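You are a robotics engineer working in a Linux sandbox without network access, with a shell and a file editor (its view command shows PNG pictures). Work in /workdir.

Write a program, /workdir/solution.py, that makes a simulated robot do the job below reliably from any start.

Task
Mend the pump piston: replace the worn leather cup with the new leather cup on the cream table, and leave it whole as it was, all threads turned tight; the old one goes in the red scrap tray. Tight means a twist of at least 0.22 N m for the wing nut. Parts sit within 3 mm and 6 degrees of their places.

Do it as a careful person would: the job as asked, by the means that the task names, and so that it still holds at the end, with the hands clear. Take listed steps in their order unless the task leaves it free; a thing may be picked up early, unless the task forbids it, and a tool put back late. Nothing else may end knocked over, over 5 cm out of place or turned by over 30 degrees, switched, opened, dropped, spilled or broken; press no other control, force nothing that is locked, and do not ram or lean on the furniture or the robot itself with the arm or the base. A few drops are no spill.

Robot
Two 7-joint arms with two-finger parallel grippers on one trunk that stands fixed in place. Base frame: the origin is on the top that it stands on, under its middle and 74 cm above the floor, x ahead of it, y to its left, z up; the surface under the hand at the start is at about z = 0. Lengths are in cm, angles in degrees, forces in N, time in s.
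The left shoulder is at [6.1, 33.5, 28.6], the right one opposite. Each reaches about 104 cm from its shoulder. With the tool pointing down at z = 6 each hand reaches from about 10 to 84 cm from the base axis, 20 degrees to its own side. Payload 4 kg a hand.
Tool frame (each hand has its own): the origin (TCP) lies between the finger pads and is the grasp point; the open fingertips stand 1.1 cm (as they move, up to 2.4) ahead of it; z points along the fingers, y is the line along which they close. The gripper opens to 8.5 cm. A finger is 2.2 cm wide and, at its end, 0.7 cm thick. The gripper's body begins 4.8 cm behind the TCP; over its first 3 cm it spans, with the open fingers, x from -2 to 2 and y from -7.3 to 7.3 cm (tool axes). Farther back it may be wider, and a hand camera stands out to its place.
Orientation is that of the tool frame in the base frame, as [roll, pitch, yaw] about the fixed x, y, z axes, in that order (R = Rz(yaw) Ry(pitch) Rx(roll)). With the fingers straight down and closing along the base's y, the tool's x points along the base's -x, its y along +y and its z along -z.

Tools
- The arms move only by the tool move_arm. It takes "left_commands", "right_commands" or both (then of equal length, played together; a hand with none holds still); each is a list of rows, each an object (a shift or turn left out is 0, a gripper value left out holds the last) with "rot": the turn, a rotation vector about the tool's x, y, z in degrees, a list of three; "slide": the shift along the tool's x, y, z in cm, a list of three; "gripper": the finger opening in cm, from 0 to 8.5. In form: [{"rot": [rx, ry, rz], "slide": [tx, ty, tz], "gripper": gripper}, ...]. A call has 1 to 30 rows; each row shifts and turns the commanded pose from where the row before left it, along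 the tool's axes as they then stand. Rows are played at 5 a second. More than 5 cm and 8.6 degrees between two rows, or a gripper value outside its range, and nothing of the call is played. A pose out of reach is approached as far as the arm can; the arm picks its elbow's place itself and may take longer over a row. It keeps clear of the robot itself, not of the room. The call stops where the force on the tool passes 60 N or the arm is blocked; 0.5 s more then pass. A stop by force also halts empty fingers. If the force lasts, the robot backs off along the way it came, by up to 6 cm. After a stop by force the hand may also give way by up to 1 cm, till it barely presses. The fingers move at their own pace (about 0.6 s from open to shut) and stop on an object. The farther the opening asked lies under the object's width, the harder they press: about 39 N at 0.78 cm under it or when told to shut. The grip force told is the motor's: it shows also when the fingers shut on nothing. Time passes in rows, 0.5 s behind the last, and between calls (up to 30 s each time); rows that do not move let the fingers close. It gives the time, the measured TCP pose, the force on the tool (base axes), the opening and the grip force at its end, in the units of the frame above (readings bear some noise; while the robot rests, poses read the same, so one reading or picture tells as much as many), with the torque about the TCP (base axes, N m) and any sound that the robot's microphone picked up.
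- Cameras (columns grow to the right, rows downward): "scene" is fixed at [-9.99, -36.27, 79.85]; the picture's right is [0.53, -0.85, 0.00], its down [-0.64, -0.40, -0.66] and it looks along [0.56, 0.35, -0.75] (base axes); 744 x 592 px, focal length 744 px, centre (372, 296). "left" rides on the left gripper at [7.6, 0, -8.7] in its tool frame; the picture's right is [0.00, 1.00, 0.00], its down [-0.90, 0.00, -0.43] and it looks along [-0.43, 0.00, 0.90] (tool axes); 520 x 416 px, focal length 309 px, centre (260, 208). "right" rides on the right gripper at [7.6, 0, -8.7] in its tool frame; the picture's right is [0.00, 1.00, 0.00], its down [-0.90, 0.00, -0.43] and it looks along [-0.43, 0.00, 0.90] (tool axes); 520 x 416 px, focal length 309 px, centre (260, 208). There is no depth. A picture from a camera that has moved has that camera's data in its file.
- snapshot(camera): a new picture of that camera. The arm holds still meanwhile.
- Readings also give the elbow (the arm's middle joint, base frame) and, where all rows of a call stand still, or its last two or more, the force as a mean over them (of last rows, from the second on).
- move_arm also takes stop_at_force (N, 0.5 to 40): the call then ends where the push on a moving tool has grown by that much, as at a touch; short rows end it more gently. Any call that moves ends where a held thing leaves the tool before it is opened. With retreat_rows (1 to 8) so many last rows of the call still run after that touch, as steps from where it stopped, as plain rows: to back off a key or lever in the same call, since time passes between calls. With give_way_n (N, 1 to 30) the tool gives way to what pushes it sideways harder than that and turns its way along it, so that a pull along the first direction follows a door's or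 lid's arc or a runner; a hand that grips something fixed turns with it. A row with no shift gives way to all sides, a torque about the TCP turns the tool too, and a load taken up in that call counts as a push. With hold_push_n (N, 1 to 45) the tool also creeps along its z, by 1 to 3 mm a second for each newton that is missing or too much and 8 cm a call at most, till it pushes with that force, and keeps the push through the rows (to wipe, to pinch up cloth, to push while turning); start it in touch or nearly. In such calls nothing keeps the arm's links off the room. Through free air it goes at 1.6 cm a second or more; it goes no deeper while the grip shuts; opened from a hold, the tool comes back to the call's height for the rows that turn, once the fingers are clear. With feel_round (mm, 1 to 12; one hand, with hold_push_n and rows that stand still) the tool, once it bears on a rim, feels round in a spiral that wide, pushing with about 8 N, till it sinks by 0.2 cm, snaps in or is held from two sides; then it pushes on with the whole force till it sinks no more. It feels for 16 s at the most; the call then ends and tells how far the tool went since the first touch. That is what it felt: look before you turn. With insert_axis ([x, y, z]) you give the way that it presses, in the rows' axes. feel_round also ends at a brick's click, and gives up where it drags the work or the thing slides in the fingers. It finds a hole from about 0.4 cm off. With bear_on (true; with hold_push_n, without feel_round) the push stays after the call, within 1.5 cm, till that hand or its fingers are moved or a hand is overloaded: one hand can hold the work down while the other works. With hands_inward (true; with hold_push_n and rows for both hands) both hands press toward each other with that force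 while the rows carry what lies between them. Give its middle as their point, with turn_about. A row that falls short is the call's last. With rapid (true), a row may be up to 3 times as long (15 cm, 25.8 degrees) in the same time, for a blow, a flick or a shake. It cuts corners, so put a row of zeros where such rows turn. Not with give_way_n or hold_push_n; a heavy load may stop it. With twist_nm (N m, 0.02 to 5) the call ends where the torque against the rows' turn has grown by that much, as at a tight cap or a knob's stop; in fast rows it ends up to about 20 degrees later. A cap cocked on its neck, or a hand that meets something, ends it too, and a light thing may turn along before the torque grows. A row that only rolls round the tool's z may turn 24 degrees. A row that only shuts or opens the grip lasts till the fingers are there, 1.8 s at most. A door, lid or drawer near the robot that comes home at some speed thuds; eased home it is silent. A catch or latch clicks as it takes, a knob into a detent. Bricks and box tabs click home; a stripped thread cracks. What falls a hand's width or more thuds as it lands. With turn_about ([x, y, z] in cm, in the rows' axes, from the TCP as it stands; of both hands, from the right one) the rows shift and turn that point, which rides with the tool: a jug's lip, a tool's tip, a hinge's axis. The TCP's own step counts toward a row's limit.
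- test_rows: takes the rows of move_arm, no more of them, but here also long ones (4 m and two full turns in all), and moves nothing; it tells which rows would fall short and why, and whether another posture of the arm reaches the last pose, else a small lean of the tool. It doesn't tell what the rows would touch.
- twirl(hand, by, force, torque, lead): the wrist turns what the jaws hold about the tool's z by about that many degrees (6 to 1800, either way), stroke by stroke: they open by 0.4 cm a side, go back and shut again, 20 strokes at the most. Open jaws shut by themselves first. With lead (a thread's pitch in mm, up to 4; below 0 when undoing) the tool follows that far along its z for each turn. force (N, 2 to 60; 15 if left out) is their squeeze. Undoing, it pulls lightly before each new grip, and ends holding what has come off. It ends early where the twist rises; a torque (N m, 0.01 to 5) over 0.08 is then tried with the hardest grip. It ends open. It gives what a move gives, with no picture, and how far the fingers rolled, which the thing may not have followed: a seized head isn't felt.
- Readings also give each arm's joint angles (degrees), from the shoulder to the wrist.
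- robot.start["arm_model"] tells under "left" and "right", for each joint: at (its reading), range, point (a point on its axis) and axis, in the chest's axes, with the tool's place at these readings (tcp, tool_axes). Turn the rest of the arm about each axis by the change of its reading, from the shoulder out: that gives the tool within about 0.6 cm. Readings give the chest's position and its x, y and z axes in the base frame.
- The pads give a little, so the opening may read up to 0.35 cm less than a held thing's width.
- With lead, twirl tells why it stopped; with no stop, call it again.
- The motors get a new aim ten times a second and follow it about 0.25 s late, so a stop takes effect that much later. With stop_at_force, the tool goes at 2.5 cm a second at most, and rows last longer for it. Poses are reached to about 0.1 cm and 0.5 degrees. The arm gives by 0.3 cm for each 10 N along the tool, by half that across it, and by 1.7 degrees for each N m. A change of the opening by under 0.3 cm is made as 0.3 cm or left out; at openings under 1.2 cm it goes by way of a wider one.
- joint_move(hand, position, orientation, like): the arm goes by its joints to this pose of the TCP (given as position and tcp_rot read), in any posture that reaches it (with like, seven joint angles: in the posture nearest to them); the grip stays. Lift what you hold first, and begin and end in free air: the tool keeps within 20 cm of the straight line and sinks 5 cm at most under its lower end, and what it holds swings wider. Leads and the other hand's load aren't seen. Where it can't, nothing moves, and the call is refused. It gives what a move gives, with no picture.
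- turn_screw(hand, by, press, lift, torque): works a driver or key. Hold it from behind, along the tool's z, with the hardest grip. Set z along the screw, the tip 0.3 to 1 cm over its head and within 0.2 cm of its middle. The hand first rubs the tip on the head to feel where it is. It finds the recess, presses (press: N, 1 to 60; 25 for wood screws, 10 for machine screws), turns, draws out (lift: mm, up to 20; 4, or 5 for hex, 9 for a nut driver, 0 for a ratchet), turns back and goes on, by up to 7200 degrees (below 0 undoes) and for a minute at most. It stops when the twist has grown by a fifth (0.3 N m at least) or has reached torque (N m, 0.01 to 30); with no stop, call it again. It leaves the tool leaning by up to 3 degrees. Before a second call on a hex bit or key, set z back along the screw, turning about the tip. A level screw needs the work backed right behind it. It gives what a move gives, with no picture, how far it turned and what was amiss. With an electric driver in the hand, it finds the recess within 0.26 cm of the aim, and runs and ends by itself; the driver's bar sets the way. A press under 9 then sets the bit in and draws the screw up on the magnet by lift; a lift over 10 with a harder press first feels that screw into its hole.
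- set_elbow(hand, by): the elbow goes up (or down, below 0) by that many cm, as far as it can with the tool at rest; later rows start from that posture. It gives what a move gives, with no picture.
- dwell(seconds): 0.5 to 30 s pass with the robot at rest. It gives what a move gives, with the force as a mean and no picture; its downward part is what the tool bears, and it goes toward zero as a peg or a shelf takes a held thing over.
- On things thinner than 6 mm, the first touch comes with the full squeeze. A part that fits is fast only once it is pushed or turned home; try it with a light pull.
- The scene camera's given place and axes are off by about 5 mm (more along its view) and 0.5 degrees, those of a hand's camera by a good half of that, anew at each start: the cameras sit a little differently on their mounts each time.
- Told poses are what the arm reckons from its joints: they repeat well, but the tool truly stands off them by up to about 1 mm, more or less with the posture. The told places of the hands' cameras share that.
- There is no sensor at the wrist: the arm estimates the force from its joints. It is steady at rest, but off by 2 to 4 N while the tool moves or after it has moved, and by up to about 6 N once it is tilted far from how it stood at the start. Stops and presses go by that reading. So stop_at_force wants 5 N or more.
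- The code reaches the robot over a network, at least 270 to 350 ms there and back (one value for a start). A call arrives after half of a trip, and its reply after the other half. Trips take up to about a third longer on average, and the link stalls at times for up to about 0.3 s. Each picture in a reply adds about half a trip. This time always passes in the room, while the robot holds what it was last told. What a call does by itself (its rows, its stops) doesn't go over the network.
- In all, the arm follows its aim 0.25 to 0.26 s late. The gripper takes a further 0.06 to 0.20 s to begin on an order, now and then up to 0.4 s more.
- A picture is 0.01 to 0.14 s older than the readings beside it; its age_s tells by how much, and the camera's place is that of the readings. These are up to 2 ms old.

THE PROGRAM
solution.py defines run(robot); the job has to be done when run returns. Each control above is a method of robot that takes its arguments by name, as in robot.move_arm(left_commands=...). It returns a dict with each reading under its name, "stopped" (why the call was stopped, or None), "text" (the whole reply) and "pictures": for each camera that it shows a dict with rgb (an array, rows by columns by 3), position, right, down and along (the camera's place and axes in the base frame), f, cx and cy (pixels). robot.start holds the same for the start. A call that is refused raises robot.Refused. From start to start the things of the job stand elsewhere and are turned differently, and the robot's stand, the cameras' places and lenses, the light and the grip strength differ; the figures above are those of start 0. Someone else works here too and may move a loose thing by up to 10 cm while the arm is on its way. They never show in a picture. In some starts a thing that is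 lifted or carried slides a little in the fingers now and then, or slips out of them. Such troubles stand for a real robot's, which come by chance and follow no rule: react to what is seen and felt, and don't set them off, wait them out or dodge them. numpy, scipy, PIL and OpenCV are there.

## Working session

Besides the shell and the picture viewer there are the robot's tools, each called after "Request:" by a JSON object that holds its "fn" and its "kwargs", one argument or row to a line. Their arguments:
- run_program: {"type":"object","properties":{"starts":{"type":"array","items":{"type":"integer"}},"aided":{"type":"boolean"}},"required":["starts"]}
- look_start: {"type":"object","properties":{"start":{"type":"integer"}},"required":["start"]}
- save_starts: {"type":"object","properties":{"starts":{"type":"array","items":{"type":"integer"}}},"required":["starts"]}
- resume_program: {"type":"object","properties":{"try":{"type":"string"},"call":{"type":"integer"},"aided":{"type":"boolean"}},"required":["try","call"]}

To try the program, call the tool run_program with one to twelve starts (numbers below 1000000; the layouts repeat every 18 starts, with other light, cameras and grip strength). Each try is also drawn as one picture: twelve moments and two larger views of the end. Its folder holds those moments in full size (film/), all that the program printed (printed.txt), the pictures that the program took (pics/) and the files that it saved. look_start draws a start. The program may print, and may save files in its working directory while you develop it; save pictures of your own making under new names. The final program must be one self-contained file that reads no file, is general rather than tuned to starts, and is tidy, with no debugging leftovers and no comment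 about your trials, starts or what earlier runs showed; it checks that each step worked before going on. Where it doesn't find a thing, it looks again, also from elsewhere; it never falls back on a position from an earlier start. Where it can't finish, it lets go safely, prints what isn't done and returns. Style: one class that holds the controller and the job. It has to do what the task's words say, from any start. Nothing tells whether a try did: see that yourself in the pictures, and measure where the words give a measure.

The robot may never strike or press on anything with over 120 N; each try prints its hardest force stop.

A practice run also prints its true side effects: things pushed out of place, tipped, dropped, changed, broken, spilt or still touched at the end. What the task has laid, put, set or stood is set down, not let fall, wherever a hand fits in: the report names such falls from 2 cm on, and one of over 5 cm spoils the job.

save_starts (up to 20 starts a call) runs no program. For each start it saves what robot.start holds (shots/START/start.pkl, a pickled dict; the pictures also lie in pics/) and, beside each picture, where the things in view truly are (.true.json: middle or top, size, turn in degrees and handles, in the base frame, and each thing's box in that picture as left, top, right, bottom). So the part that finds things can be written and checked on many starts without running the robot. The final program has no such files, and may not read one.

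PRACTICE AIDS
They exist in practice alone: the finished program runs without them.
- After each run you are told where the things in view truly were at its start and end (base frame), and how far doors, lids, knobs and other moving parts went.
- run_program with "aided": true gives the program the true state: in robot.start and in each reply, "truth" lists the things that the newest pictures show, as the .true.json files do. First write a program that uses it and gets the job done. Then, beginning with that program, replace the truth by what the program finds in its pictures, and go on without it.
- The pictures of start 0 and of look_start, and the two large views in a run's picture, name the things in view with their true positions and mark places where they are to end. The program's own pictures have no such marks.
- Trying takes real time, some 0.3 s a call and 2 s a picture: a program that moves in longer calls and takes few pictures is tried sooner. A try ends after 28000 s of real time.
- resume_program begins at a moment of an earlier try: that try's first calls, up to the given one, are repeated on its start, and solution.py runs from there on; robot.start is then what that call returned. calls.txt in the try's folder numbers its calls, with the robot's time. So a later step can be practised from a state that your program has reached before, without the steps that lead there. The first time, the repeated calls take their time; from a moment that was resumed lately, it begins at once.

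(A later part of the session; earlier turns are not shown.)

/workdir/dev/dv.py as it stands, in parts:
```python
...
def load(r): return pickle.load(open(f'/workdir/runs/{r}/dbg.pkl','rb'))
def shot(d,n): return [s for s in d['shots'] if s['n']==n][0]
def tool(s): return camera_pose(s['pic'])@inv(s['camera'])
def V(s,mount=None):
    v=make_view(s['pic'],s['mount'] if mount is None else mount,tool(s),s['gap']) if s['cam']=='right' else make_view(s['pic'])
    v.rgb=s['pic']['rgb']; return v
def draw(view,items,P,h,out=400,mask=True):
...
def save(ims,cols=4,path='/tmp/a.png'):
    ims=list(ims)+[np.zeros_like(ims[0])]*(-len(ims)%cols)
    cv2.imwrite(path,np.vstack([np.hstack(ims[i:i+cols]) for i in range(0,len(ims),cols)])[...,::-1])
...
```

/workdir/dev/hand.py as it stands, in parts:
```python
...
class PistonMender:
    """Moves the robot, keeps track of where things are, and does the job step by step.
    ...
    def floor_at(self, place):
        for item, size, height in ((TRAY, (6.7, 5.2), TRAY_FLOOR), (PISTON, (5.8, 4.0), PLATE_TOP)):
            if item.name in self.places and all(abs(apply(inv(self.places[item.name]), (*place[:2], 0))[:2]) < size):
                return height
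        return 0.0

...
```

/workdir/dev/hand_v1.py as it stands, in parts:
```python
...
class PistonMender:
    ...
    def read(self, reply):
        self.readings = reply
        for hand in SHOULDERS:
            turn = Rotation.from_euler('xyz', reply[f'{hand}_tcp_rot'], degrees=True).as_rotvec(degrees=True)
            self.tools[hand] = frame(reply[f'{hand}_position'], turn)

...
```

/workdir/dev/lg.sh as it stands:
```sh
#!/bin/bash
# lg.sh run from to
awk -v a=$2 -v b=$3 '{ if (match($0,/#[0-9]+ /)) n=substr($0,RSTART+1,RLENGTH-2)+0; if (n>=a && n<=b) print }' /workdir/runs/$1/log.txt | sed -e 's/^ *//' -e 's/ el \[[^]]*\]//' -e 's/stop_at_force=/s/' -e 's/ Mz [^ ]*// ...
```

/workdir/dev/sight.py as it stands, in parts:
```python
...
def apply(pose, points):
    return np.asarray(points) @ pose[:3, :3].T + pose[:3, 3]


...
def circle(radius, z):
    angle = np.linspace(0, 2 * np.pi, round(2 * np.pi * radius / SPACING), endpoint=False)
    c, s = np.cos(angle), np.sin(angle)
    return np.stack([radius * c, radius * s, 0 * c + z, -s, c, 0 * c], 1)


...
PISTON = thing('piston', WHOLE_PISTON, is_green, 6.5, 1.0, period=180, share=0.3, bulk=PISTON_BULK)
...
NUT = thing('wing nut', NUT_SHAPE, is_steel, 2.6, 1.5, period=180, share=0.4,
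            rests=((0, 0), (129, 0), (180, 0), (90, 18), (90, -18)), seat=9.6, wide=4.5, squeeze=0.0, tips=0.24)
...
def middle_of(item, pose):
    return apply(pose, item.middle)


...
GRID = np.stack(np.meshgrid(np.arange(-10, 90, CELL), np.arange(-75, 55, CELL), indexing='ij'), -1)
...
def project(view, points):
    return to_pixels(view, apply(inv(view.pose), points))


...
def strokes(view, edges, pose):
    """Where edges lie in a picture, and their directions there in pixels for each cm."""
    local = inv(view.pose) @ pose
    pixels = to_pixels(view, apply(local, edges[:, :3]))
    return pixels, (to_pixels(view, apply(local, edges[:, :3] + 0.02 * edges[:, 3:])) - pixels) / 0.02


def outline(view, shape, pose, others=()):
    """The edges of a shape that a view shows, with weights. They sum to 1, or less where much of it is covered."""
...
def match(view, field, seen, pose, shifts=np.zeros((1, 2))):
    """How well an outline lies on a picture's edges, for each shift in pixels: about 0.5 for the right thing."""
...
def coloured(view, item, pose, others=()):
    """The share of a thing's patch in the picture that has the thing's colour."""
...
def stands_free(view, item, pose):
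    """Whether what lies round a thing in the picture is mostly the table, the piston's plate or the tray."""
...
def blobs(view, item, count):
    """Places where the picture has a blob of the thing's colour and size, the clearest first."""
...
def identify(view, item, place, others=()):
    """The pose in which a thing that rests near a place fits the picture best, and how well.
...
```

```bash
cd /workdir && python dev/rep.py 027 | grep -v -e "^  grip" -e "joint 4 at its end" | sed 's/pulls\( -*0.0[01]*\)*/pulls/' | cut -c1-200
```

```text
== 027_start2017
  rod 45.05,-1.56,0.00 <-0.09,-0.05,-0.07 y-0 t0.2>/0.49 9.65/0.44 7.36/0.66 6.84/0.58 6.79/0.60 7.26/0.55 9.64/0.45
  pulls 0.21 0.0  tight |idle-0.02 0.24 0.24 0.2 0.2 0.19 0.14 0.07 |idle0.03 0.4 0.33 0.32 0.26 0.24 0.23 0.2 |idle0.04 0.24 0.2 0.16 0.2 0.35 0.61 0.75 -0.02  feel 3
== 027_start2018
  rod 40.03,-6.50,0.00 <0.06,-0.03,0.05 y0 t0.2>/0.51 9.62/0.48 7.17/0.64 6.71/0.59 6.81/0.65 7.23/0.66 9.55/0.47
  pulls 0.14 0.0  tight |idle-0.02 0.41 0.7 -0.03  feel 0
== 027_start2019
  rod 45.10,-1.63,0.00 <0.11,-0.03,-0.60 y-0 t0.1>/0.50 9.63/0.47 7.30/0.66 6.70/0.59 6.70/0.67 7.14/0.57 9.63/0.45
  pulls 0.28 0.0  tight |idle0.14 0.41 0.76 0.27 0.56 0.79 0.03  feel 2
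== 027_start2020
  rod 45.06,-6.48,0.00 <0.33,0.35,-0.46 y-0 t0.1>/0.50 9.59/0.48 7.27/0.65 6.68/0.60 6.69/0.68 7.34/0.63 9.57/0.49
  pulls 0.18 0.0  tight |idle0.04 0.23 0.26 0.47 0.47 0.39 0.36 0.37 0.39 0.45 0.4 0.26 0.27 0.26 0.31 0.19 |idle0.04 0.36 0.45 0.21 0.28 0.55 0.42 0.37 0.66 -0.06  feel 2
== 027_start2021
  rod 28.46,5.11,0.00 <0.00,-0.08,-0.08 y-0 t0.1>/0.51 9.69/0.49 9.79/0.15 9.85/0.14 7.26/0.68 6.71/0.56 6.73/0.64 7.25/0.65 9.58/0.40
  pulls6 0.17 0.3 0.0  tight |idle0.27 0.55 0.72 0.72 0.77 0.78 0.83 0.61 0.65 0.75 0.66 0.65 0.56 0.61 0.42 |idle0.27 0.69 0.71 0.7 0.7 0.76 0.88 0.08  feel 3
    #123 ['heard: thud', 'stopped in row 2 (right hand): the held thing left the tool; the commanded pose is now the measured one']
    #124 !! the wing nut is not between the fingers
    #237 ['right hand out of reach, approached as far as the arm can: row 3 (row 3: joint 4, 6 at its end (1 is at the sh']
    #241 ['right hand out of reach, approached as far as the arm can: row 5 (row 5: joint 6 at its end (1 is at the shoul']
    #242 ['right hand out of reach, approached as far as the arm can: row 10 (row 10: joint 6 at its end (1 is at the sho']
    #251 ['right hand out of reach, approached as far as the arm can: row 3 (row 3: joint 6 at its end (1 is at the shoul']
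    #620 ['stopped in row 8 (right hand): the held thing left the tool; the commanded pose is now the measured one']
    #621 !! the wing nut is not between the fingers
    #711 !! the wing nut cannot be made out
    #736 > other_views 0
    #824 ['stopped in row 4 (right hand): the held thing left the tool; the commanded pose is now the measured one']
    #824 !! the wing nut is not between the fingers
    #907 !! the wing nut has not caught the thread
    #935 ['heard: thud', 'stopped in row 7 (right hand): the held thing left the tool; the commanded pose is now the measured one']
    #936 !! the wing nut is not between the fingers
    #993 ['right hand out of reach, approached as far as the arm can: row 8 (row 8: the arm would meet the other arm; sho']
    #993 > other_views 0
    #1084 ["right hand out of reach, approached as far as the arm can: row 7 (row 7: the arm would meet the robot's body; "]
    #1119 !! the wing nut is not between the fingers
    #1172 ['the right upper arm leant on something, up to 83 N', 'hardest press of base, trunk or arm so far: 81 N', 'stops so far: 1', 'sto
    #1173 !! something is in the way of the hand
    #1186 > other_views 0
    #1195 > other_views 1
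== 027_start2022
  rod 40.04,-6.59,0.00 <-0.35,0.06,0.14 y0 t0.2>/0.49 9.63/0.48 7.25/0.67 6.72/0.64 6.87/0.64 7.29/0.58 9.63/0.49
  pulls 0.11 0.0  tight |idle0.08 0.34 0.52 0.53 0.56 0.47 0.37 0.31 0.31 0.23 |idle0.10 0.32 0.29 0.36 0.4 0.44 0.77 0.01  feel 3
    #168 ['right hand out of reach, approached as far as the arm can: row 2 (row 2: joint 6 at its end (1 is at the shoul']
    #169 ['right hand out of reach, approached as far as the arm can: row 1 (row 1: joint 6 at its end (1 is at the shoul']
== 027_start2023
  rod 40.01,-6.43,0.00 <-0.12,-0.10,-0.07 y0 t0.2>/0.50 9.60/0.49 7.20/0.69 6.75/0.54 6.81/0.65 7.14/0.63 9.62/0.48
  pulls 0.22 0.01  tight |idle0.05 0.41 0.22 0.38 0.28 0.62 0.61 0.82 0.05  feel 3
== 027_start2024
  rod 44.81,-1.59,0.00 <0.11,-0.10,-0.30 y0 t0.4>/0.48 9.61/0.45 7.33/0.66 6.77/0.57 6.81/0.65 7.48/0.64 9.61/0.48
  pulls 0.17 0.0  tight |idle-0.02 0.5 0.65 -0.12  feel 1
== 027_start2025
  rod 40.05,-6.51,0.00 <0.19,-0.11,-0.06 y-0 t0.1>/0.51 9.66/0.52 7.25/0.63 6.76/0.59 6.71/0.65 7.33/0.66 9.59/0.51
  pulls 0.12 0.01  tight |idle0.04 0.46 0.53 0.44 0.33 0.45 0.38 0.4 0.46 0.36 0.67 0.01  feel 3
== 027_start2026
  rod 28.42,5.05,0.00 <-0.15,-0.41,-0.47 y-0 t0.2>/0.50 9.59/0.49 7.29/0.67 6.71/0.59 6.79/0.58 7.18/0.61 9.59/0.47
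  pulls 0.12 0.0  tight |idle-0.01 0.27 0.18 0.27 0.35 0.41 0.27 0.58 0.36 0.44 0.42 0.63 -0.2  feel 1
== 027_start2027
  rod 30.70,-18.67,0.00 <-0.09,0.02,-0.01 y-0 t0.3>/0.50 9.56/0.53 7.27/0.66 6.66/0.57 6.66/0.59 7.21/0.62 9.58/0.55
  pulls 0.29 0.28 0.0  tight |idle0.07 0.12 0.29 0.29 0.5 0.48 0.56 0.47 0.39 0.51 0.43 0.47 0.37 0.76 -0.02  feel 3
    #250 !! the wing nut has not caught the thread
== 027_start2028
  rod 27.21,-22.21,0.00 <-0.30,0.11,-0.17 y0 t0.4>/0.51 9.66/0.55 7.20/0.71 6.76/0.59 6.87/0.65 7.21/0.69 9.61/0.52
  pulls 0.16 0.0  tight |idle0.16 0.2 0.4 0.42 0.57 0.65 0.68 0.44 0.69 0.85 -0.06  feel 1
```

```bash
cd /workdir && dev/lg.sh 027_start2021 121 1460 150 | awk '/^#[0-9]+ /{n=$1} /^(> grip|> set_down|!!|> lay|> on_rod|> screw_on|> unscrew|> other)/{print n,$0} /^= choose/{c=$3" "$4" "$5" "$7" "$8} /^> grip/{print "      ",c}' | sed 's/wing nut //' | awk '{printf "%s%s", (/^   /?" ":"\n"), $0}' | sed 's/   */ /g' | grep -v "> lay" | head -100 | cut -c1-140
```

```text
#124 !! the is not between the fingers
#126 > on_rod wing nut
#135 > on_rod follower
#141 > grip follower <28.46,5.11,7.20 y-0 t0.0> way<39.91,-4.95,2.76 y-139 t178.3> w0.0 s0
#147 > set_down <40.00,-5.00,0.00 y-15 t0.0>
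#152 > on_rod worn cup
#158 > grip worn cup <28.46,5.11,6.80 y-0 t0.0> way<40.09,-4.78,3.81 y-135 t179.3> w0.0 s0
#166 > set_down <33.80,-22.12,0.40 y-30 t0.0>
#187 > grip new cup <35.91,17.63,0.00 y-0 t0.0> way<35.91,17.63,2.24 y-120 t180.0> w0.0 s0
#201 > on_rod new cup
#214 > grip follower <40.05,-4.82,-0.00 y-0 t0.0> way<40.05,-4.82,3.77 y-135 t180.0> w0.0 s0
#227 > on_rod follower
#246 > grip <19.73,15.56,2.03 y-46 t180.0> way<20.18,15.99,2.33 y-136 t138.0> w3.5 s110
#255 > set_down <40.34,-6.37,0.97 y-166 t70.0>
#276 > grip <39.72,-4.52,1.48 y15 t129.0> way<39.42,-3.40,2.33 y-165 t180.0> w-0.0 s0
#281 > set_down <40.00,-6.17,1.48 y-0 t129.0>
#475 > grip <24.30,-2.00,1.48 y80 t129.0> way<23.15,-1.80,2.33 y-100 t180.0> w-0.0 s0
#482 > set_down <41.16,-4.90,1.48 y95 t129.0>
#517 > grip <31.70,-22.07,2.43 y-85 t180.0> way<32.32,-22.01,2.73 y-175 t138.0> w3.5 s110
#526 > set_down <41.08,-5.91,0.97 y-130 t70.0>
#576 > grip <39.10,2.74,1.04 y-174 t90.0> way<37.61,2.57,2.14 y-174 t180.0> w-0.0 s0
#583 > set_down <39.11,-3.79,1.04 y-54 t90.0>
#612 > grip <39.14,-3.74,1.04 y-52 t90.0> way<40.21,-5.13,2.31 y128 t169.0> w3.5 s68
#621 !! the is not between the fingers
#711 !! the cannot be made out
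#738 > other_views 0
#767 > grip <47.15,-8.43,1.04 y-143 t90.0> way<45.95,-9.32,2.37 y127 t180.0> w-0.0 s0
#775 > set_down <38.62,-4.40,1.04 y-23 t90.0>
#793 > grip <39.50,-4.41,1.04 y-26 t90.0> way<41.08,-5.17,2.31 y154 t169.0> w3.5 s68
#801 > set_down <39.44,-5.04,0.39 y75 t22.0>
#821 > grip <39.24,-4.90,0.00 y77 t0.0> way<39.24,-4.90,2.64 y77 t180.0> w-0.0 s0
#824 !! the is not between the fingers
#840 > grip <41.24,-5.39,1.48 y-101 t129.0> way<42.38,-5.62,2.13 y-11 t180.0> w-0.0 s0
#849 > set_down <40.07,-6.16,1.48 y4 t129.0>
#867 > grip <40.05,-6.21,1.48 y4 t129.0> way<39.92,-4.43,2.33 y-86 t138.0> w3.5 s99
#876 > set_down <39.25,-5.06,0.52 y94 t30.0>
#893 > grip <38.98,-4.89,0.00 y95 t0.0> way<38.98,-4.89,2.64 y-85 t180.0> w-0.0 s0
#896 > screw_on
#907 !! the has not caught the thread
#912 > set_down <40.00,-5.00,0.00 y35 t0.0>
#929 > grip <39.98,-4.87,0.00 y35 t0.0> way<39.98,-4.87,2.64 y-145 t180.0> w-0.0 s0
#932 > screw_on
#936 !! the is not between the fingers
#995 > other_views 0
#1117 > grip <25.58,0.35,0.00 y88 t0.0> way<25.58,0.35,2.64 y-92 t180.0> w-0.0 s0
#1119 !! the is not between the fingers
#1134 > grip <25.05,-3.97,1.04 y-150 t90.0> way<26.36,-3.23,2.14 y-150 t180.0> w-0.0 s0
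#1141 > set_down <41.61,-4.45,1.04 y-105 t90.0>
#1173 !! something is in the way of the hand
#1188 > other_views 0
#1195 > other_views 1
#1241 > grip <33.75,-23.33,2.43 y-104 t180.0> way<34.35,-23.48,2.73 y166 t138.0> w3.5 s110
#1252 > set_down <43.01,-5.98,0.97 y-134 t70.0>
#1275 > grip <41.77,-4.26,1.04 y73 t90.0> way<42.28,-2.59,2.31 y-107 t169.0> w3.5 s68
#1283 > set_down <41.44,-4.98,0.39 y69 t22.0>
#1301 > grip <41.43,-4.82,0.00 y67 t0.0> way<41.43,-4.82,2.64 y127 t180.0> w-2.5 s0
#1308 > set_down <42.00,-5.00,0.00 y127 t0.0>
#1323 > grip <42.10,-4.97,0.00 y8 t0.0> way<42.10,-4.97,2.64 y-172 t180.0> w-0.0 s0
#1326 > screw_on
#1411 > on_rod wing nut
#1432 > grip worn cup <37.58,-8.08,0.00 y-0 t0.0> way<37.58,-8.08,2.24 y-120 t180.0> w0.0 s0
#1445 > set_down <33.96,-21.92,0.40 y-30 t0.0>
```

```bash
cd /workdir && cat > /tmp/t3.py <<'EOF'
exec(open('/workdir/dev/dv.py').read())
d=load('027_start2021')
N=[s['n'] for s in d['shots']]
def near(n): return [s for s in d['shots'] if s['n']>=n][0]
ims=[]
for n in (239,245,249,257,270,275,284,295,330,470,510,516):
    s=near(n); im=cv2.resize(s['pic']['rgb'],(400,320)); v=V(s)
    p=s['places'].get('wing nut')
    if p is not None:
        q=project(v,middle_of(NUT,p))*400/520; cv2.circle(im,tuple(int(x) for x in q),25,(0,255,255),1)
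    cv2.putText(im,str(s['n']),(5,20),0,.7,(255,0,0),2); ims.append(im)
save(ims)
EOF
python /tmp/t3.py
```

```text
(no output)
```

View /tmp/a.png

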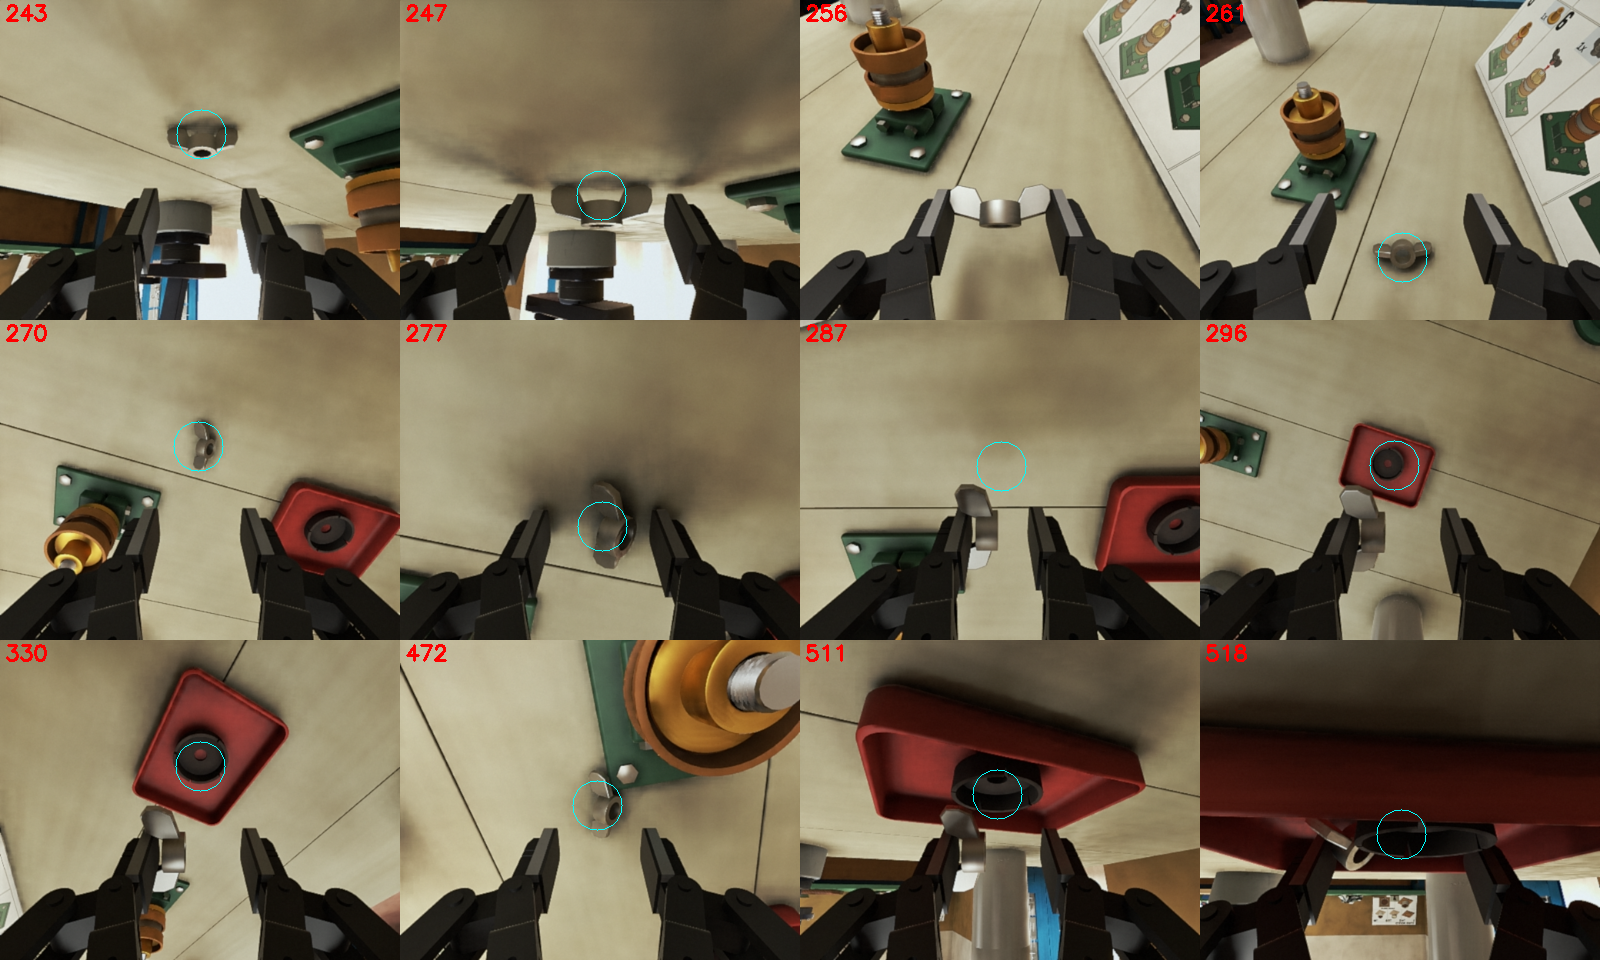

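```bash
cd /workdir && grep "= find" runs/027_start2021/log.txt | wc -l; dev/lg.sh 027_start2021 284 345 150 | grep "identify" | head -14 | cut -c1-110; dev/lg.sh 027_start2021 500 520 150 | grep "identify" | cut -c1-110; awk '{ if (match($0,/#[0-9]+ /)) n=substr($0,RSTART+1,RLENGTH-2)+0; if (n>=1141 && n<=1178) print }' runs/027_start2021/log.txt | sed 's/^ *//; s/ F \[[^]]*\] Mz [^ ]*//' | grep -v -e identify -e coloured -e "test short" -e "find" | cut -c1-190
```

```text
204
= identify wing nut (39.97,-5.08,0.00) -> (<36.83,-4.95,1.04 y19 t90.0>,0.14)
= identify wing nut (32.50,-22.50,0.40) -> (<31.05,-22.51,1.88 y-86 t129.0>,0.28)
= identify wing nut (32.00,-3.50,0.00) -> (<32.88,-4.68,1.04 y88 t90.0>,0.30)
= identify wing nut (37.50,-2.50,0.00) -> (<37.57,-0.94,1.04 y51 t90.0>,0.25)
= identify wing nut (34.00,5.00,0.00) -> (<33.63,3.43,1.04 y156 t90.0>,0.28)
= identify wing nut (40.00,-16.50,0.00) -> (<39.81,-16.62,1.04 y176 t90.0>,0.31)
= identify wing nut (32.92,-3.18,0.00) -> (<35.71,-2.87,1.48 y89 t129.0>,0.17)
= identify wing nut (34.00,-23.00,0.40) -> (<33.93,-24.24,1.88 y1 t129.0>,0.34)
= identify wing nut (29.00,-13.00,0.00) -> (<28.40,-15.38,1.48 y15 t129.0>,0.28)
= identify wing nut (28.50,-16.50,0.00) -> (<27.43,-18.65,0.00 y46 t0.0>,0.28)
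= identify wing nut (51.50,-1.00,0.00) -> (<50.77,-0.08,0.00 y101 t0.0>,0.14)
= identify wing nut (31.50,0.00,1.00) -> (<30.34,-0.31,2.48 y10 t129.0>,0.25)
= identify wing nut (33.91,-23.07,0.40) -> (<35.83,-20.10,1.44 y-131 t90.0>,0.30)
= identify wing nut (11.00,-33.00,0.00) -> (<10.43,-33.75,0.00 y85 t0.0>,0.22)
= identify wing nut (31.25,-22.61,0.40) -> (<32.11,-23.03,2.43 y-58 t180.0>,0.30)
= identify wing nut (32.50,-23.00,0.40) -> (<30.42,-25.88,1.88 y-177 t129.0>,0.31)
= identify wing nut (7.50,-34.50,0.00) -> (<-2.84,-39.61,0.00 y104 t0.0>,0.27)
= identify wing nut (2.50,-43.00,0.00) -> (<6.16,-41.00,0.00 y113 t0.0>,0.23)
= identify wing nut (-10.00,-46.50,0.00) -> (<-4.65,-43.69,1.04 y-52 t90.0>,0.36)
= identify wing nut (26.00,-21.50,0.00) -> (<25.61,-21.51,1.48 y90 t129.0>,0.25)
= identify wing nut (32.11,-23.03,0.40) -> (<31.91,-22.70,2.43 y-67 t180.0>,0.35)
= identify wing nut (33.00,-22.50,0.40) -> (<31.86,-22.70,2.43 y-69 t180.0>,0.35)
= identify wing nut (8.50,-33.00,0.00) -> (<-1.79,-36.98,0.00 y114 t0.0>,0.31)
= identify wing nut (3.00,-43.00,0.00) -> (<6.27,-40.75,0.00 y120 t0.0>,0.25)
= identify wing nut (15.50,-31.50,0.00) -> (<7.65,-32.59,2.03 y-80 t180.0>,0.29)
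= identify wing nut (-3.50,-37.50,0.00) -> (<-1.87,-37.27,0.00 y95 t0.0>,0.29)
= identify wing nut (31.86,-22.70,0.40) -> (<31.70,-22.32,2.43 y-80 t180.0>,0.36)
= identify wing nut (33.00,-22.50,0.40) -> (<31.75,-22.35,2.43 y-77 t180.0>,0.37)
= identify wing nut (7.00,-5.00,0.00) -> (<4.57,-4.70,0.00 y94 t0.0>,0.25)
= identify wing nut (2.00,-40.50,0.00) -> (<5.20,-38.33,1.04 y-60 t90.0>,0.32)
= identify wing nut (15.50,-29.50,0.00) -> (<18.44,-28.57,2.03 y-59 t180.0>,0.30)
= identify wing nut (6.50,-28.00,0.00) -> (<-4.36,-30.47,0.00 y102 t0.0>,0.34)
= identify wing nut (31.75,-22.35,0.40) -> (<31.70,-22.07,2.43 y-85 t180.0>,0.36)
= identify wing nut (32.50,-22.50,0.40) -> (<31.77,-22.56,2.43 y-70 t180.0>,0.35)
= identify wing nut (14.50,-29.00,0.00) -> (<18.94,-28.76,0.00 y113 t0.0>,0.23)
= identify wing nut (10.00,-3.00,0.00) -> (<5.71,-1.10,0.00 y69 t0.0>,0.28)
= identify wing nut (5.50,-23.50,0.00) -> (<-6.20,-24.84,0.00 y96 t0.0>,0.34)
= identify wing nut (-5.50,-24.50,0.00) -> (<-6.74,-24.90,0.00 y96 t0.0>,0.33)
= identify wing nut (31.70,-22.07,0.40) -> (<30.46,-23.71,1.88 y-69 t129.0>,0.28)
= identify wing nut (30.50,-32.00,0.00) -> (<31.40,-30.24,0.00 y129 t0.0>,0.19)
= identify wing nut (34.50,-27.00,0.40) -> (<32.08,-25.78,1.44 y118 t90.0>,0.25)
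= identify wing nut (28.00,-21.50,0.00) -> (<25.62,-21.01,2.03 y-57 t180.0>,0.26)
= identify wing nut (34.00,-17.00,0.40) -> (<33.72,-16.81,0.40 y61 t0.0>,0.22)
= identify wing nut (21.50,-19.50,0.00) -> (<5.76,-14.25,1.04 y15 t90.0>,0.30)
#1141 r11 2353.7 [42.02, -2.67, 7.36] y-105 l1 g 3.48 40.7 j7 -17.8 el [44, -33, 47] stop_at_force=12 
> measure_grip
#1142 snap right
= fit (<40.59,-4.04,5.26 y-148 t91.2>,0.10,<0.00,0.00,0.00 y-0 t0.0>) in tool <-1.84,-0.96,2.06 y42 t88.4>
= measure_grip -> False
> set_down <41.61,-4.45,1.04 y-105 t90.0>
#1143 r8 2357.5 [42.12, -2.84, 4.02] y-105 l1 g 3.48 40.3 j7 -18.5 el [45, -33, 45] stop_at_force=10 
#1144 r11 2360.1 [42.08, -2.87, 3.28] y-105 l0 g 3.48 41.2 j7 -20.1 el [45, -32, 45] stop_at_force=6 ['stopped in row 9 (right hand): the force on the tool changed by as much as was asked; t
#1145 r1 2361.3 [42.08, -2.86, 3.27] y-105 l0 g 5.12 0.0 j7 -20.1 el [45, -32, 45] 
#1146 r3 2362.7 [42.14, -2.87, 11.04] y-105 l0 g 5.12 0.1 j7 -15.4 el [43, -34, 49] 
#1147 snap right
> locate wing nut
#1148 r7 2372.6 [41.99, -2.81, 31.15] y-105 l0 g 5.12 0.0 j7 -4.2 el [37, -34, 57] 
#1149 r8 2375.1 [41.73, -4.56, 30.89] y-141 l15 g 5.12 0.0 j7 -40.3 el [29, -40, 63] 
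#1150 snap right
#1151 r5 2380.4 [53.74, -8.43, 31.02] y-152 l15 g 5.12 0.0 j7 -36.1 el [33, -40, 60] 
#1152 snap right
#1153 r8 2386.1 [33.89, -25.72, 30.99] y-164 l15 g 5.12 0.1 j7 -47.4 el [12, -56, 63] 
#1154 snap right
#1155 r7 2393.1 [42.35, -4.74, 31.07] y-141 l15 g 5.12 0.0 j7 -37.4 el [28, -40, 64] 
#1156 snap right
#1157 r5 2398.2 [53.93, -8.59, 30.94] y-152 l15 g 5.12 0.0 j7 -33.5 el [32, -40, 61] 
#1158 snap right
#1159 r8 2405.2 [33.69, -25.46, 31.03] y-163 l15 g 5.12 0.0 j7 -44.3 el [10, -55, 64] 
#1160 snap right
#1161 r3 2411.2 [35.43, -21.53, 31.08] y-157 l15 g 5.12 0.0 j7 -40.0 el [13, -52, 66] 
#1162 snap right
= locate -> <35.39,-21.23,1.44 y-75 t90.0>
> pick wing nut fn
#1163 r1 2417.3 [35.43, -21.56, 31.07] y-158 l15 g 4.51 0.1 j7 -40.1 el [13, -52, 66] 
> locate wing nut fn
= choose way<35.84,-22.92,2.71 y105 t169.0> g6.8 w3.5 s68
#1165 r16 2421.8 [36.57, -25.47, 31.02] y105 l11 g 4.51 0.0 j7 -89.5 el [9, -41, 70] 
#1166 r5 2423.7 [36.42, -25.45, 16.55] y105 l11 g 4.51 0.1 j7 -100.1 el [18, -45, 67] 
#1167 snap right
= choose way<35.97,-22.84,2.73 y95 t138.0> g6.9 w3.5 s99
#1169 r7 2432.6 [31.35, -6.1, 16.59] y105 l11 g 4.51 0.1 j7 -134.6 el [24, -34, 67] 
#1170 r4 2434.2 [31.35, -6.26, 16.58] y94 l0 g 4.51 0.1 j7 -153.9 el [23, -29, 67] 
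#1171 r7 2436.4 [31.22, -6.31, 16.53] y95 l42 g 4.51 0.1 j7 -114.3 el [28, -51, 60] 
#1172 r7 2439.6 [35.19, -22.17, 16.49] y95 l42 g 4.51 0.1 j7 -94.6 el [18, -62, 56] ['the right upper arm leant on something, up to 83 N', 'hardest press of base, trunk or arm so far: 81 N',
#1173 r3 2441.0 [35.2, -22.17, 16.49] y95 l42 g 4.51 0.0 j7 -94.6 el [18, -62, 56] ['hardest press of base, trunk or arm so far: 81 N', 'stops so far: 1']
!! something is in the way of the hand
> let_go
#1174 r1 2442.2 [35.2, -22.17, 16.49] y95 l42 g 6.12 0.1 j7 -94.6 el [18, -62, 56] ['hardest press of base, trunk or arm so far: 81 N', 'stops so far: 1']
#1175 r2 2443.4 [35.2, -22.18, 16.49] y95 l42 g 6.12 0.1 j7 -94.6 el [18, -62, 56] stop_at_force=15 ['hardest press of base, trunk or arm so far: 81 N', 'stops so far: 1']
> refit wing nut
> pick wing nut fn
#1176 r1 2444.8 [35.2, -22.17, 16.49] y95 l42 g 4.51 0.1 j7 -94.6 el [18, -62, 56] ['hardest press of base, trunk or arm so far: 81 N', 'stops so far: 1']
> locate wing nut fn
= choose way<35.97,-22.84,2.73 y95 t138.0> g6.9 w3.5 s99
#1178 r5 2447.1 [31.48, -7.25, 16.52] y95 l42 g 4.51 0.1 j7 -108.0 el [27, -51, 60] ['hardest press of base, trunk or arm so far: 81 N', 'stops so far: 1']
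```

```bash
cd /workdir && cat > /tmp/t4.py <<'EOF'
import re,glob,numpy as np,collections
S=collections.defaultdict(list); E=collections.defaultdict(list)
for r in sorted(glob.glob('/workdir/runs/02[0-7]_start*')+glob.glob('/workdir/runs/019*')):
    T={}; tool=None; ids=[]; k=int(r.split('start')[-1])%18
    for l in open(r+'/log.txt'):
        t=l.strip()
        m=re.match(r'#(\d+) r\S+ ([\d.]+) (\[[^\]]*\]).* el (\[[^\]]*\])',t)
        if m: tool=np.array(eval(m[3])); E[k].append(eval(m[4])+[r[-14:],int(m[1])])
        m=re.match(r'T ([a-z ]*) (\[.*\]) y (\S+) t (\S+)',t)
        if m: T[m[1]]=(np.array(eval(m[2])),float(m[4]))
        m=re.match(r'= identify (wing nut|follower|worn cup|new cup) .* -> \(<([^ ]*) y\S+ t(\S+)>,([\d.-]+)\)',t)
        if m: ids.append(m)
        if t.startswith('= find') :
            for m in ids:
                if m[2] in t:
                    nm={'wing nut':'wing nut','follower':'brass follower','worn cup':'worn leather cup','new cup':'leather cup'}[m[1]]
                    if nm in T and tool is not None:
                        p=np.array(eval(m[2])); ok=np.linalg.norm(p[:2]-T[nm][0][:2])<2.5
                        S[m[1],'high' if tool[2]>25 else 'mid' if tool[2]>10 else 'low',ok,T[nm][1]<10].append(float(m[4]))
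            ids=[]
for k in sorted(S): 
    if k[2]: print(k,len(S[k]),np.percentile(S[k],[0,5,25,50,100]).round(2))
for k in sorted(E):
    e=sorted(E[k],key=lambda e:e[1])[0]; print(k,e,end=' ; ')
EOF
python /tmp/t4.py; python -c "
import cv2,glob
a=cv2.imread('/workdir/runs/027_start2021/film.png'); print(a.shape); print(sorted(glob.glob('/workdir/runs/027_start2021/film/*')))"
```

```text
('follower', 'high', np.True_, False) 2 [0.46 0.46 0.48 0.49 0.52]
('follower', 'high', np.True_, True) 4 [0.51 0.51 0.52 0.53 0.63]
('follower', 'low', np.True_, False) 11 [0.52 0.54 0.56 0.58 0.63]
('follower', 'low', np.True_, True) 88 [0.6  0.62 0.66 0.68 0.74]
('follower', 'mid', np.True_, False) 13 [0.43 0.44 0.51 0.55 0.64]
('follower', 'mid', np.True_, True) 88 [0.56 0.6  0.63 0.64 0.71]
('new cup', 'high', np.True_, False) 394 [0.34 0.35 0.35 0.36 0.68]
('new cup', 'high', np.True_, True) 60 [0.48 0.5  0.52 0.55 0.61]
('new cup', 'low', np.True_, False) 26 [0.28 0.29 0.34 0.4  0.69]
('new cup', 'low', np.True_, True) 108 [0.34 0.63 0.66 0.68 0.75]
('new cup', 'mid', np.True_, False) 228 [0.33 0.36 0.45 0.46 0.73]
('new cup', 'mid', np.True_, True) 80 [0.32 0.35 0.58 0.6  0.71]
('wing nut', 'high', np.True_, True) 2 [0.52 0.52 0.53 0.54 0.55]
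('wing nut', 'low', np.True_, False) 29 [0.32 0.35 0.37 0.42 0.53]
('wing nut', 'low', np.True_, True) 108 [0.4  0.43 0.49 0.53 0.64]
('wing nut', 'mid', np.True_, False) 31 [0.32 0.35 0.38 0.4  0.5 ]
('wing nut', 'mid', np.True_, True) 111 [0.34 0.42 0.46 0.48 0.63]
('worn cup', 'high', np.True_, True) 56 [0.46 0.47 0.5  0.54 0.65]
('worn cup', 'low', np.True_, True) 2 [0.66 0.66 0.66 0.66 0.67]
('worn cup', 'mid', np.True_, True) 29 [0.5  0.52 0.55 0.57 0.66]
0 [12, -40, 70, 'ns/024_start18', 31] ; 1 [19, -38, 68, '/026_start1009', 2] ; 2 [22, -70, 43, 'uns/023_start2', 159] ; 3 [32, -30, 62, '/026_start1011', 15] ; 4 [24, -46, 64, '/026_start1012', 2] ; 5 [35, -62, 38, '/027_start2021', 254] ; 6 [9, -31, 70, 'ns/024_start60', 2] ; 7 [25, -34, 66, 'ns/024_start79', 14] ; 8 [12, -32, 70, '/027_start2024', 35] ; 9 [33, -37, 60, 'ns/024_start99', 15] ; 10 [1, -42, 69, 'ns/024_start64', 29] ; 11 [1, -41, 69, '/027_start2027', 2] ; 12 [26, -46, 64, '/026_start1002', 209] ; 13 [0, -42, 69, 'ns/021_start13', 29] ; 14 [20, -36, 68, '/026_start1004', 2] ; 15 [6, -34, 71, 'ns/024_start15', 31] ; 16 [24, -45, 65, 'ns/024_start16', 2] ; 17 [6, -52, 66, 'ns/024_start35', 31] ; (1000, 1280, 3)
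['/workdir/runs/027_start2021/film/00_0s.png', '/workdir/runs/027_start2021/film/01_88s.png', '/workdir/runs/027_start2021/film/02_155s.png', '/workdir/runs/027_start2021/film/03_316s.png', '/workdir/runs/027_start2021/film/04_605s.png', '/workdir/runs/027_start2021/film/05_838s.png', '/workdir/runs/027_start2021/film/06_1152s.png', '/workdir/runs/027_start2021/film/07_1419s.png', '/workdir/runs/027_start2021/film/08_1888s.png', '/workdir/runs/027_start2021/film/09_2470s.png', '/workdir/runs/027_start2021/film/10_2742s.png', '/workdir/runs/027_start2021/film/11_3103s.png']
```

```bash
cd /workdir && python -c "
import cv2,glob,numpy as np
f=sorted(glob.glob('/workdir/runs/027_start2021/film/*'))
cv2.imwrite('/tmp/a.png',np.hstack([cv2.resize(cv2.imread(f[i]),(600,477)) for i in (0,9)]))"
```

```text
(no output)
```

View /tmp/a.png

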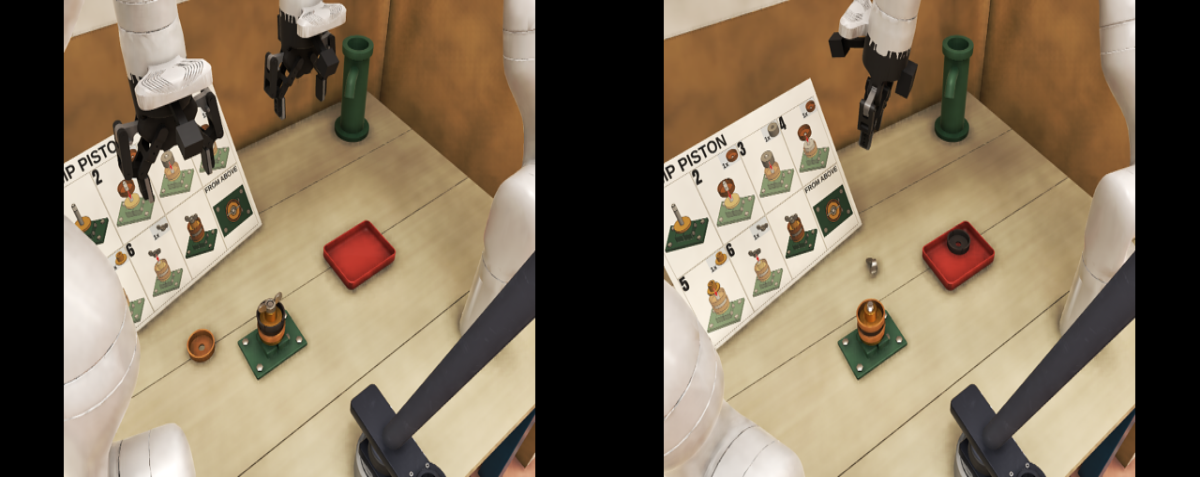

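```bash
cd /workdir && cat > /tmp/t5.py <<'EOF'
exec(open('/workdir/dev/dv.py').read())
import re
d=load('027_start2021'); n=0; ids=[]; acc=[]
for l in open('/workdir/runs/027_start2021/log.txt'):
    t=l.strip(); m=re.match(r'#(\d+) snap',t)
    if m: n=int(m[1])
    m=re.match(r'= identify wing nut .* -> \(<([^ ]*) y(\S+) t(\S+)>,([\d.-]+)\)',t)
    if m: ids.append(m)
    if t.startswith('= find'):
        acc+=[(n,eval(m[1]),float(m[2]),float(m[3]),float(m[4])) for m in ids if m[1] in t][:1]; ids=[]
seen=[];ims=[]
for n,p,y,t,sc in acc:
    s=shot(d,n); hi=s['cam']=='scene' or tool(s)[2,3]>25
    if sum(norm(np.subtract(p,q)[:2])<4 and h==hi for q,h in seen)>=1: continue
    seen.append((p,hi)); im=draw(V(s),[],np.add(p,(0,0,0)),7,200,mask=True)
    cv2.putText(im,f'{n} {s["cam"][0]}{"H" if hi else ""} {sc} t{t:.0f}',(3,15),0,.5,(255,0,0),2); ims.append(im)
print(len(acc),len(ims)); save(ims[:32],8)
EOF
python /tmp/t5.py
```

```text
175 29
```

View /tmp/a.png

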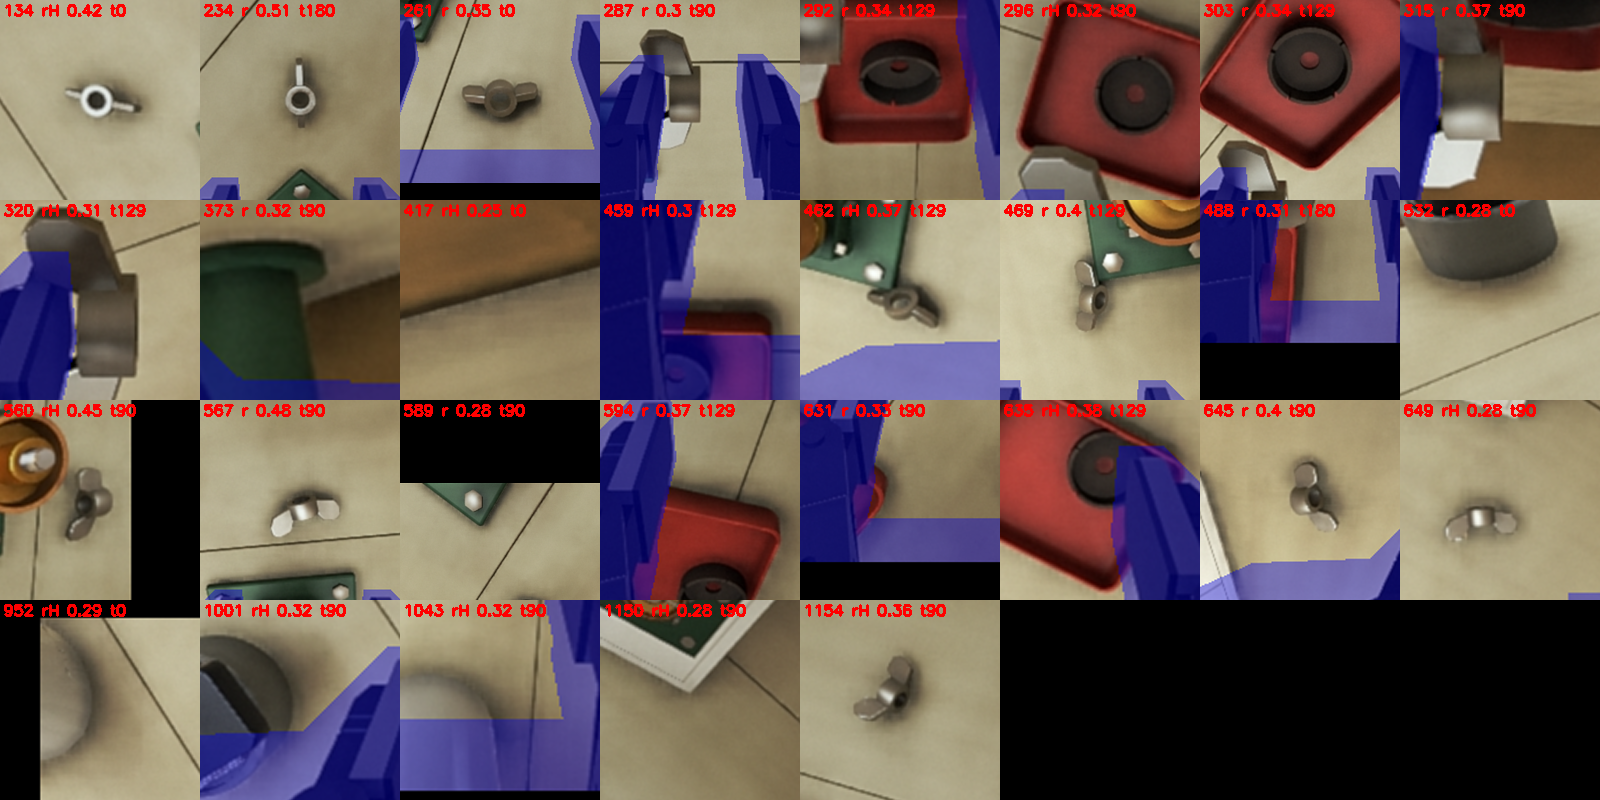

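```bash
cd /workdir && cat > dev/nutset.py <<'EOF'
"""labelled nut candidates -> /tmp/nutset.pkl"""
exec(open('/workdir/dev/dv.py').read())
import re,random
from multiprocessing import Pool
def job(r):
    d=load(r); out=[]; random.seed(1)
    ss=[s for s in d['shots'] if s['held'] is None and 'piston' in s['places'] and 'wing nut' in s['truth'] and s['truth']['wing nut']['centre'][2]<3 and s['cam']=='right']
    odd=[s for s in ss if s['truth']['wing nut']['tilt']>20]; ev=[s for s in ss if s['truth']['wing nut']['tilt']<=20]
    for s in random.sample(odd,min(25,len(odd)))+random.sample(ev,min(5,len(ev))):
        v=V(s); m=PistonMender.__new__(PistonMender); m.places=s['places']; o=[(PISTON.bulk,s['places']['piston'])]; T=s['truth']['wing nut']
        for p in blobs(v,NUT,5):
            if (d['votes'][norm(GRID-p,axis=2)<7.6]<0).mean()>.65: continue
            pose,sc=identify(v,NUT,(*p,m.floor_at(p)),o)
            if sc>.24: out.append((r,s['n'],pose,sc,bool(norm(middle_of(NUT,pose)[:2]-T['centre'][:2])<1.8)))
    return out
rs=[r.split('/')[-1] for a in ('019','020','022','024','026') for r in glob.glob(f'/workdir/runs/{a}_start*')]+['016_start11']
with Pool(2) as p: res=sum(p.map(job,rs,1),[])
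n=0; ids=[]; acc=[]
for l in open('/workdir/runs/027_start2021/log.txt'):
    t=l.strip(); m=re.match(r'#(\d+) snap',t)
    if m: n=int(m[1])
    m=re.match(r'= identify wing nut \(([^)]*)\) -> \(<([^ ]*) y(\S+) t(\S+)>,([\d.-]+)\)',t)
    if m: ids.append(m)
    if t.startswith('= find'):
        acc+=[(n,eval(m[1])) for m in ids if m[2] in t][:1]; ids=[]
d=load('027_start2021'); tr={134,234,261,462,469,560,567,645,649,1154}; fa={292,296,303,373,417,459,488,532,589,594,631,635,952,1001,1043,1150,330,511}
for n,p in acc:
    if n in tr|fa:
        s=shot(d,n); pose,sc=identify(V(s),NUT,p,[(PISTON.bulk,s['places']['piston'])]); res.append(('027_start2021',n,pose,sc,n in tr))
pickle.dump(res,open('/tmp/nutset.pkl','wb')); print(len(res),sum(r[4] for r in res))
EOF
time timeout 570 python dev/nutset.py
```

```text
real	9m30.016s
user	17m2.998s
sys	0m2.723s
```

```bash
cd /workdir && time OMP_NUM_THREADS=1 OPENBLAS_NUM_THREADS=1 python dev/nutset.py
```

```text
Still running in the background as job /tmp/bash_jobs.1000/860408dabb66 (pid 7245).
```

```bash
cd /workdir && cat /tmp/bash_jobs.1000/860408dabb66/stdout; cat > /tmp/t6.py <<'EOF'
exec(open('/workdir/dev/dv.py').read())
res=pickle.load(open('/tmp/nutset.pkl','rb')); cur=None; R=[]
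for r,n,pose,sc,ok in res:
    if cur!=r: d=load(r); cur=r; last=None
    if last!=n: s=shot(d,n); v=V(s); last=n; im=cv2.GaussianBlur(np.log(v.rgb.astype(np.float32)+20),(0,0),1.0); G=np.sqrt(sum((cv2.Scharr(im,cv2.CV_32F,*o,scale=1/32)**2).sum(2) for o in((1,0),(0,1))))
    o=[(PISTON.bulk,s['places']['piston'])]
    hull=cv2.convexHull(project(v,apply(pose,NUT.shape.edges[:,:3])).clip(-999,9999).astype(np.int32))
    dist=norm(pose[:3,3]-v.pose[:3,3])
    away=cv2.distanceTransform(cv2.fillConvexPoly(np.ones_like(v.clear),hull,0),cv2.DIST_L2,3)*dist/v.f
    ins=(away==0)&(v.clear>0); ring=(away>.5)&(away<1.5)&(v.clear>0)
    if ins.sum()<10 or ring.sum()<10: continue
    e,w=outline(v,NUT.shape,pose,o)
    if len(e)<5: continue
    px=strokes(v,e,pose)[0]; g=map_coordinates(G,px.T[::-1],order=1)
    R.append(dict(r=r,n=n,ok=ok,sc=sc,col=coloured(v,NUT,pose,o),free=stands_free(v,NUT,pose),dist=dist,shown=w.sum(),
      gin=np.median(G[ins]),gring=np.median(G[ring]),gring75=np.percentile(G[ring],75),g30=np.percentile(g,30),g50=np.median(g),
      d50=np.median(v.tint[3][ins]),dr50=np.median(v.tint[3][ring])))
pickle.dump(R,open('/tmp/feat.pkl','wb'))
EOF
python /tmp/t6.py; cat > /tmp/t7.py <<'EOF'
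import pickle,numpy as np
R=pickle.load(open('/tmp/feat.pkl','rb')); A={k:np.array([r[k] for r in R]) for k in R[0]}
ok=A['ok']; old=(A['sc']>.25)&(A['col']>.4)&A['free']
print('true',ok.sum(),'kept',(old&ok).sum(),'false',(~ok).sum(),'kept',(old&~ok).sum())
for name,x in dict(sc=A['sc'],col=A['col'],shown=A['shown'],gin=A['gin'],g30=A['g30'],g50=A['g50'],ratio=A['gin']/(A['gring']+.002),r30=A['g30']/(A['gring']+.002),r75=A['g50']/(A['gring75']+.002),d50=A['d50'],dr=A['d50']/A['dr50']).items():
    print(name,'true',np.percentile(x[ok&old],[0,2,10,50]).round(3),'false',np.percentile(x[~ok&old],[50,75,90,100]).round(3))
print('lost true',[(r['r'][-8:],r['n'],round(r['sc'],2),round(r['col'],2),bool(r['free'])) for r,o in zip(R,old) if r['ok'] and not o][:12])
EOF
python /tmp/t7.py
```

```text
499 144
true 144 kept 141 false 355 kept 115
sc true [0.253 0.26  0.338 0.424] false [0.286 0.314 0.342 0.415]
col true [0.532 0.657 0.748 0.898] false [0.63  0.751 0.874 0.998]
shown true [0.653 0.823 1.    1.   ] false [1. 1. 1. 1.]
gin true [0.049 0.055 0.065 0.111] false [0.079 0.098 0.124 0.28 ]
g30 true [0.059 0.069 0.092 0.139] false [0.066 0.091 0.117 0.489]
g50 true [0.076 0.112 0.137 0.21 ] false [0.113 0.145 0.202 0.51 ]
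ratio true [1.496 2.042 2.637 5.224] false [2.704 3.503 5.169 8.926]
r30 true [1.828 2.732 3.808 6.248] false [ 2.326  3.262  4.481 15.6  ]
r75 true [0.884 1.751 2.432 5.371] false [1.632 2.364 3.349 6.353]
d50 true [0.419 0.436 0.481 0.821] false [0.646 0.818 1.07  2.394]
dr true [1.353 2.005 3.154 5.759] false [ 3.265  4.139  6.949 13.055]
lost true [('2_start2', 440, np.float64(0.25), np.float64(0.75), True), ('_start11', 211, np.float64(0.25), np.float64(0.93), True), ('_start11', 189, np.float64(0.24), np.float64(0.89), True)]
```

```bash
cd /workdir && cat > /tmp/t8.py <<'EOF'
exec(open('/workdir/dev/dv.py').read())
R=pickle.load(open('/tmp/feat.pkl','rb')); res=pickle.load(open('/tmp/nutset.pkl','rb'))
P={(r,n,sc):p for r,n,p,sc,ok in res}
R=[r for r in R if r['sc']>.25 and r['col']>.4 and r['free']]
k=lambda r:r['sc']*min(r['g30']/(r['gring']+.002),6)
F_=sorted([r for r in R if not r['ok']],key=k,reverse=True)[:16]; T_=sorted([r for r in R if r['ok']],key=k)[:16]
ims=[]
for r in F_+T_:
    s=shot(load(r['r']),r['n']); p=P[r['r'],r['n'],r['sc']]; im=draw(V(s),[(NUT.shape,p)] if r['ok'] else [],middle_of(NUT,p),5,170,mask=True)
    cv2.putText(im,f"{'T' if r['ok'] else 'F'} {r['sc']:.2f} {r['g30']/(r['gring']+.002):.1f} d{r['dist']:.0f}",(3,15),0,.5,(255,0,0),2); ims.append(im)
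save(ims,8)
EOF
python /tmp/t8.py
```

```text
(no output)
```

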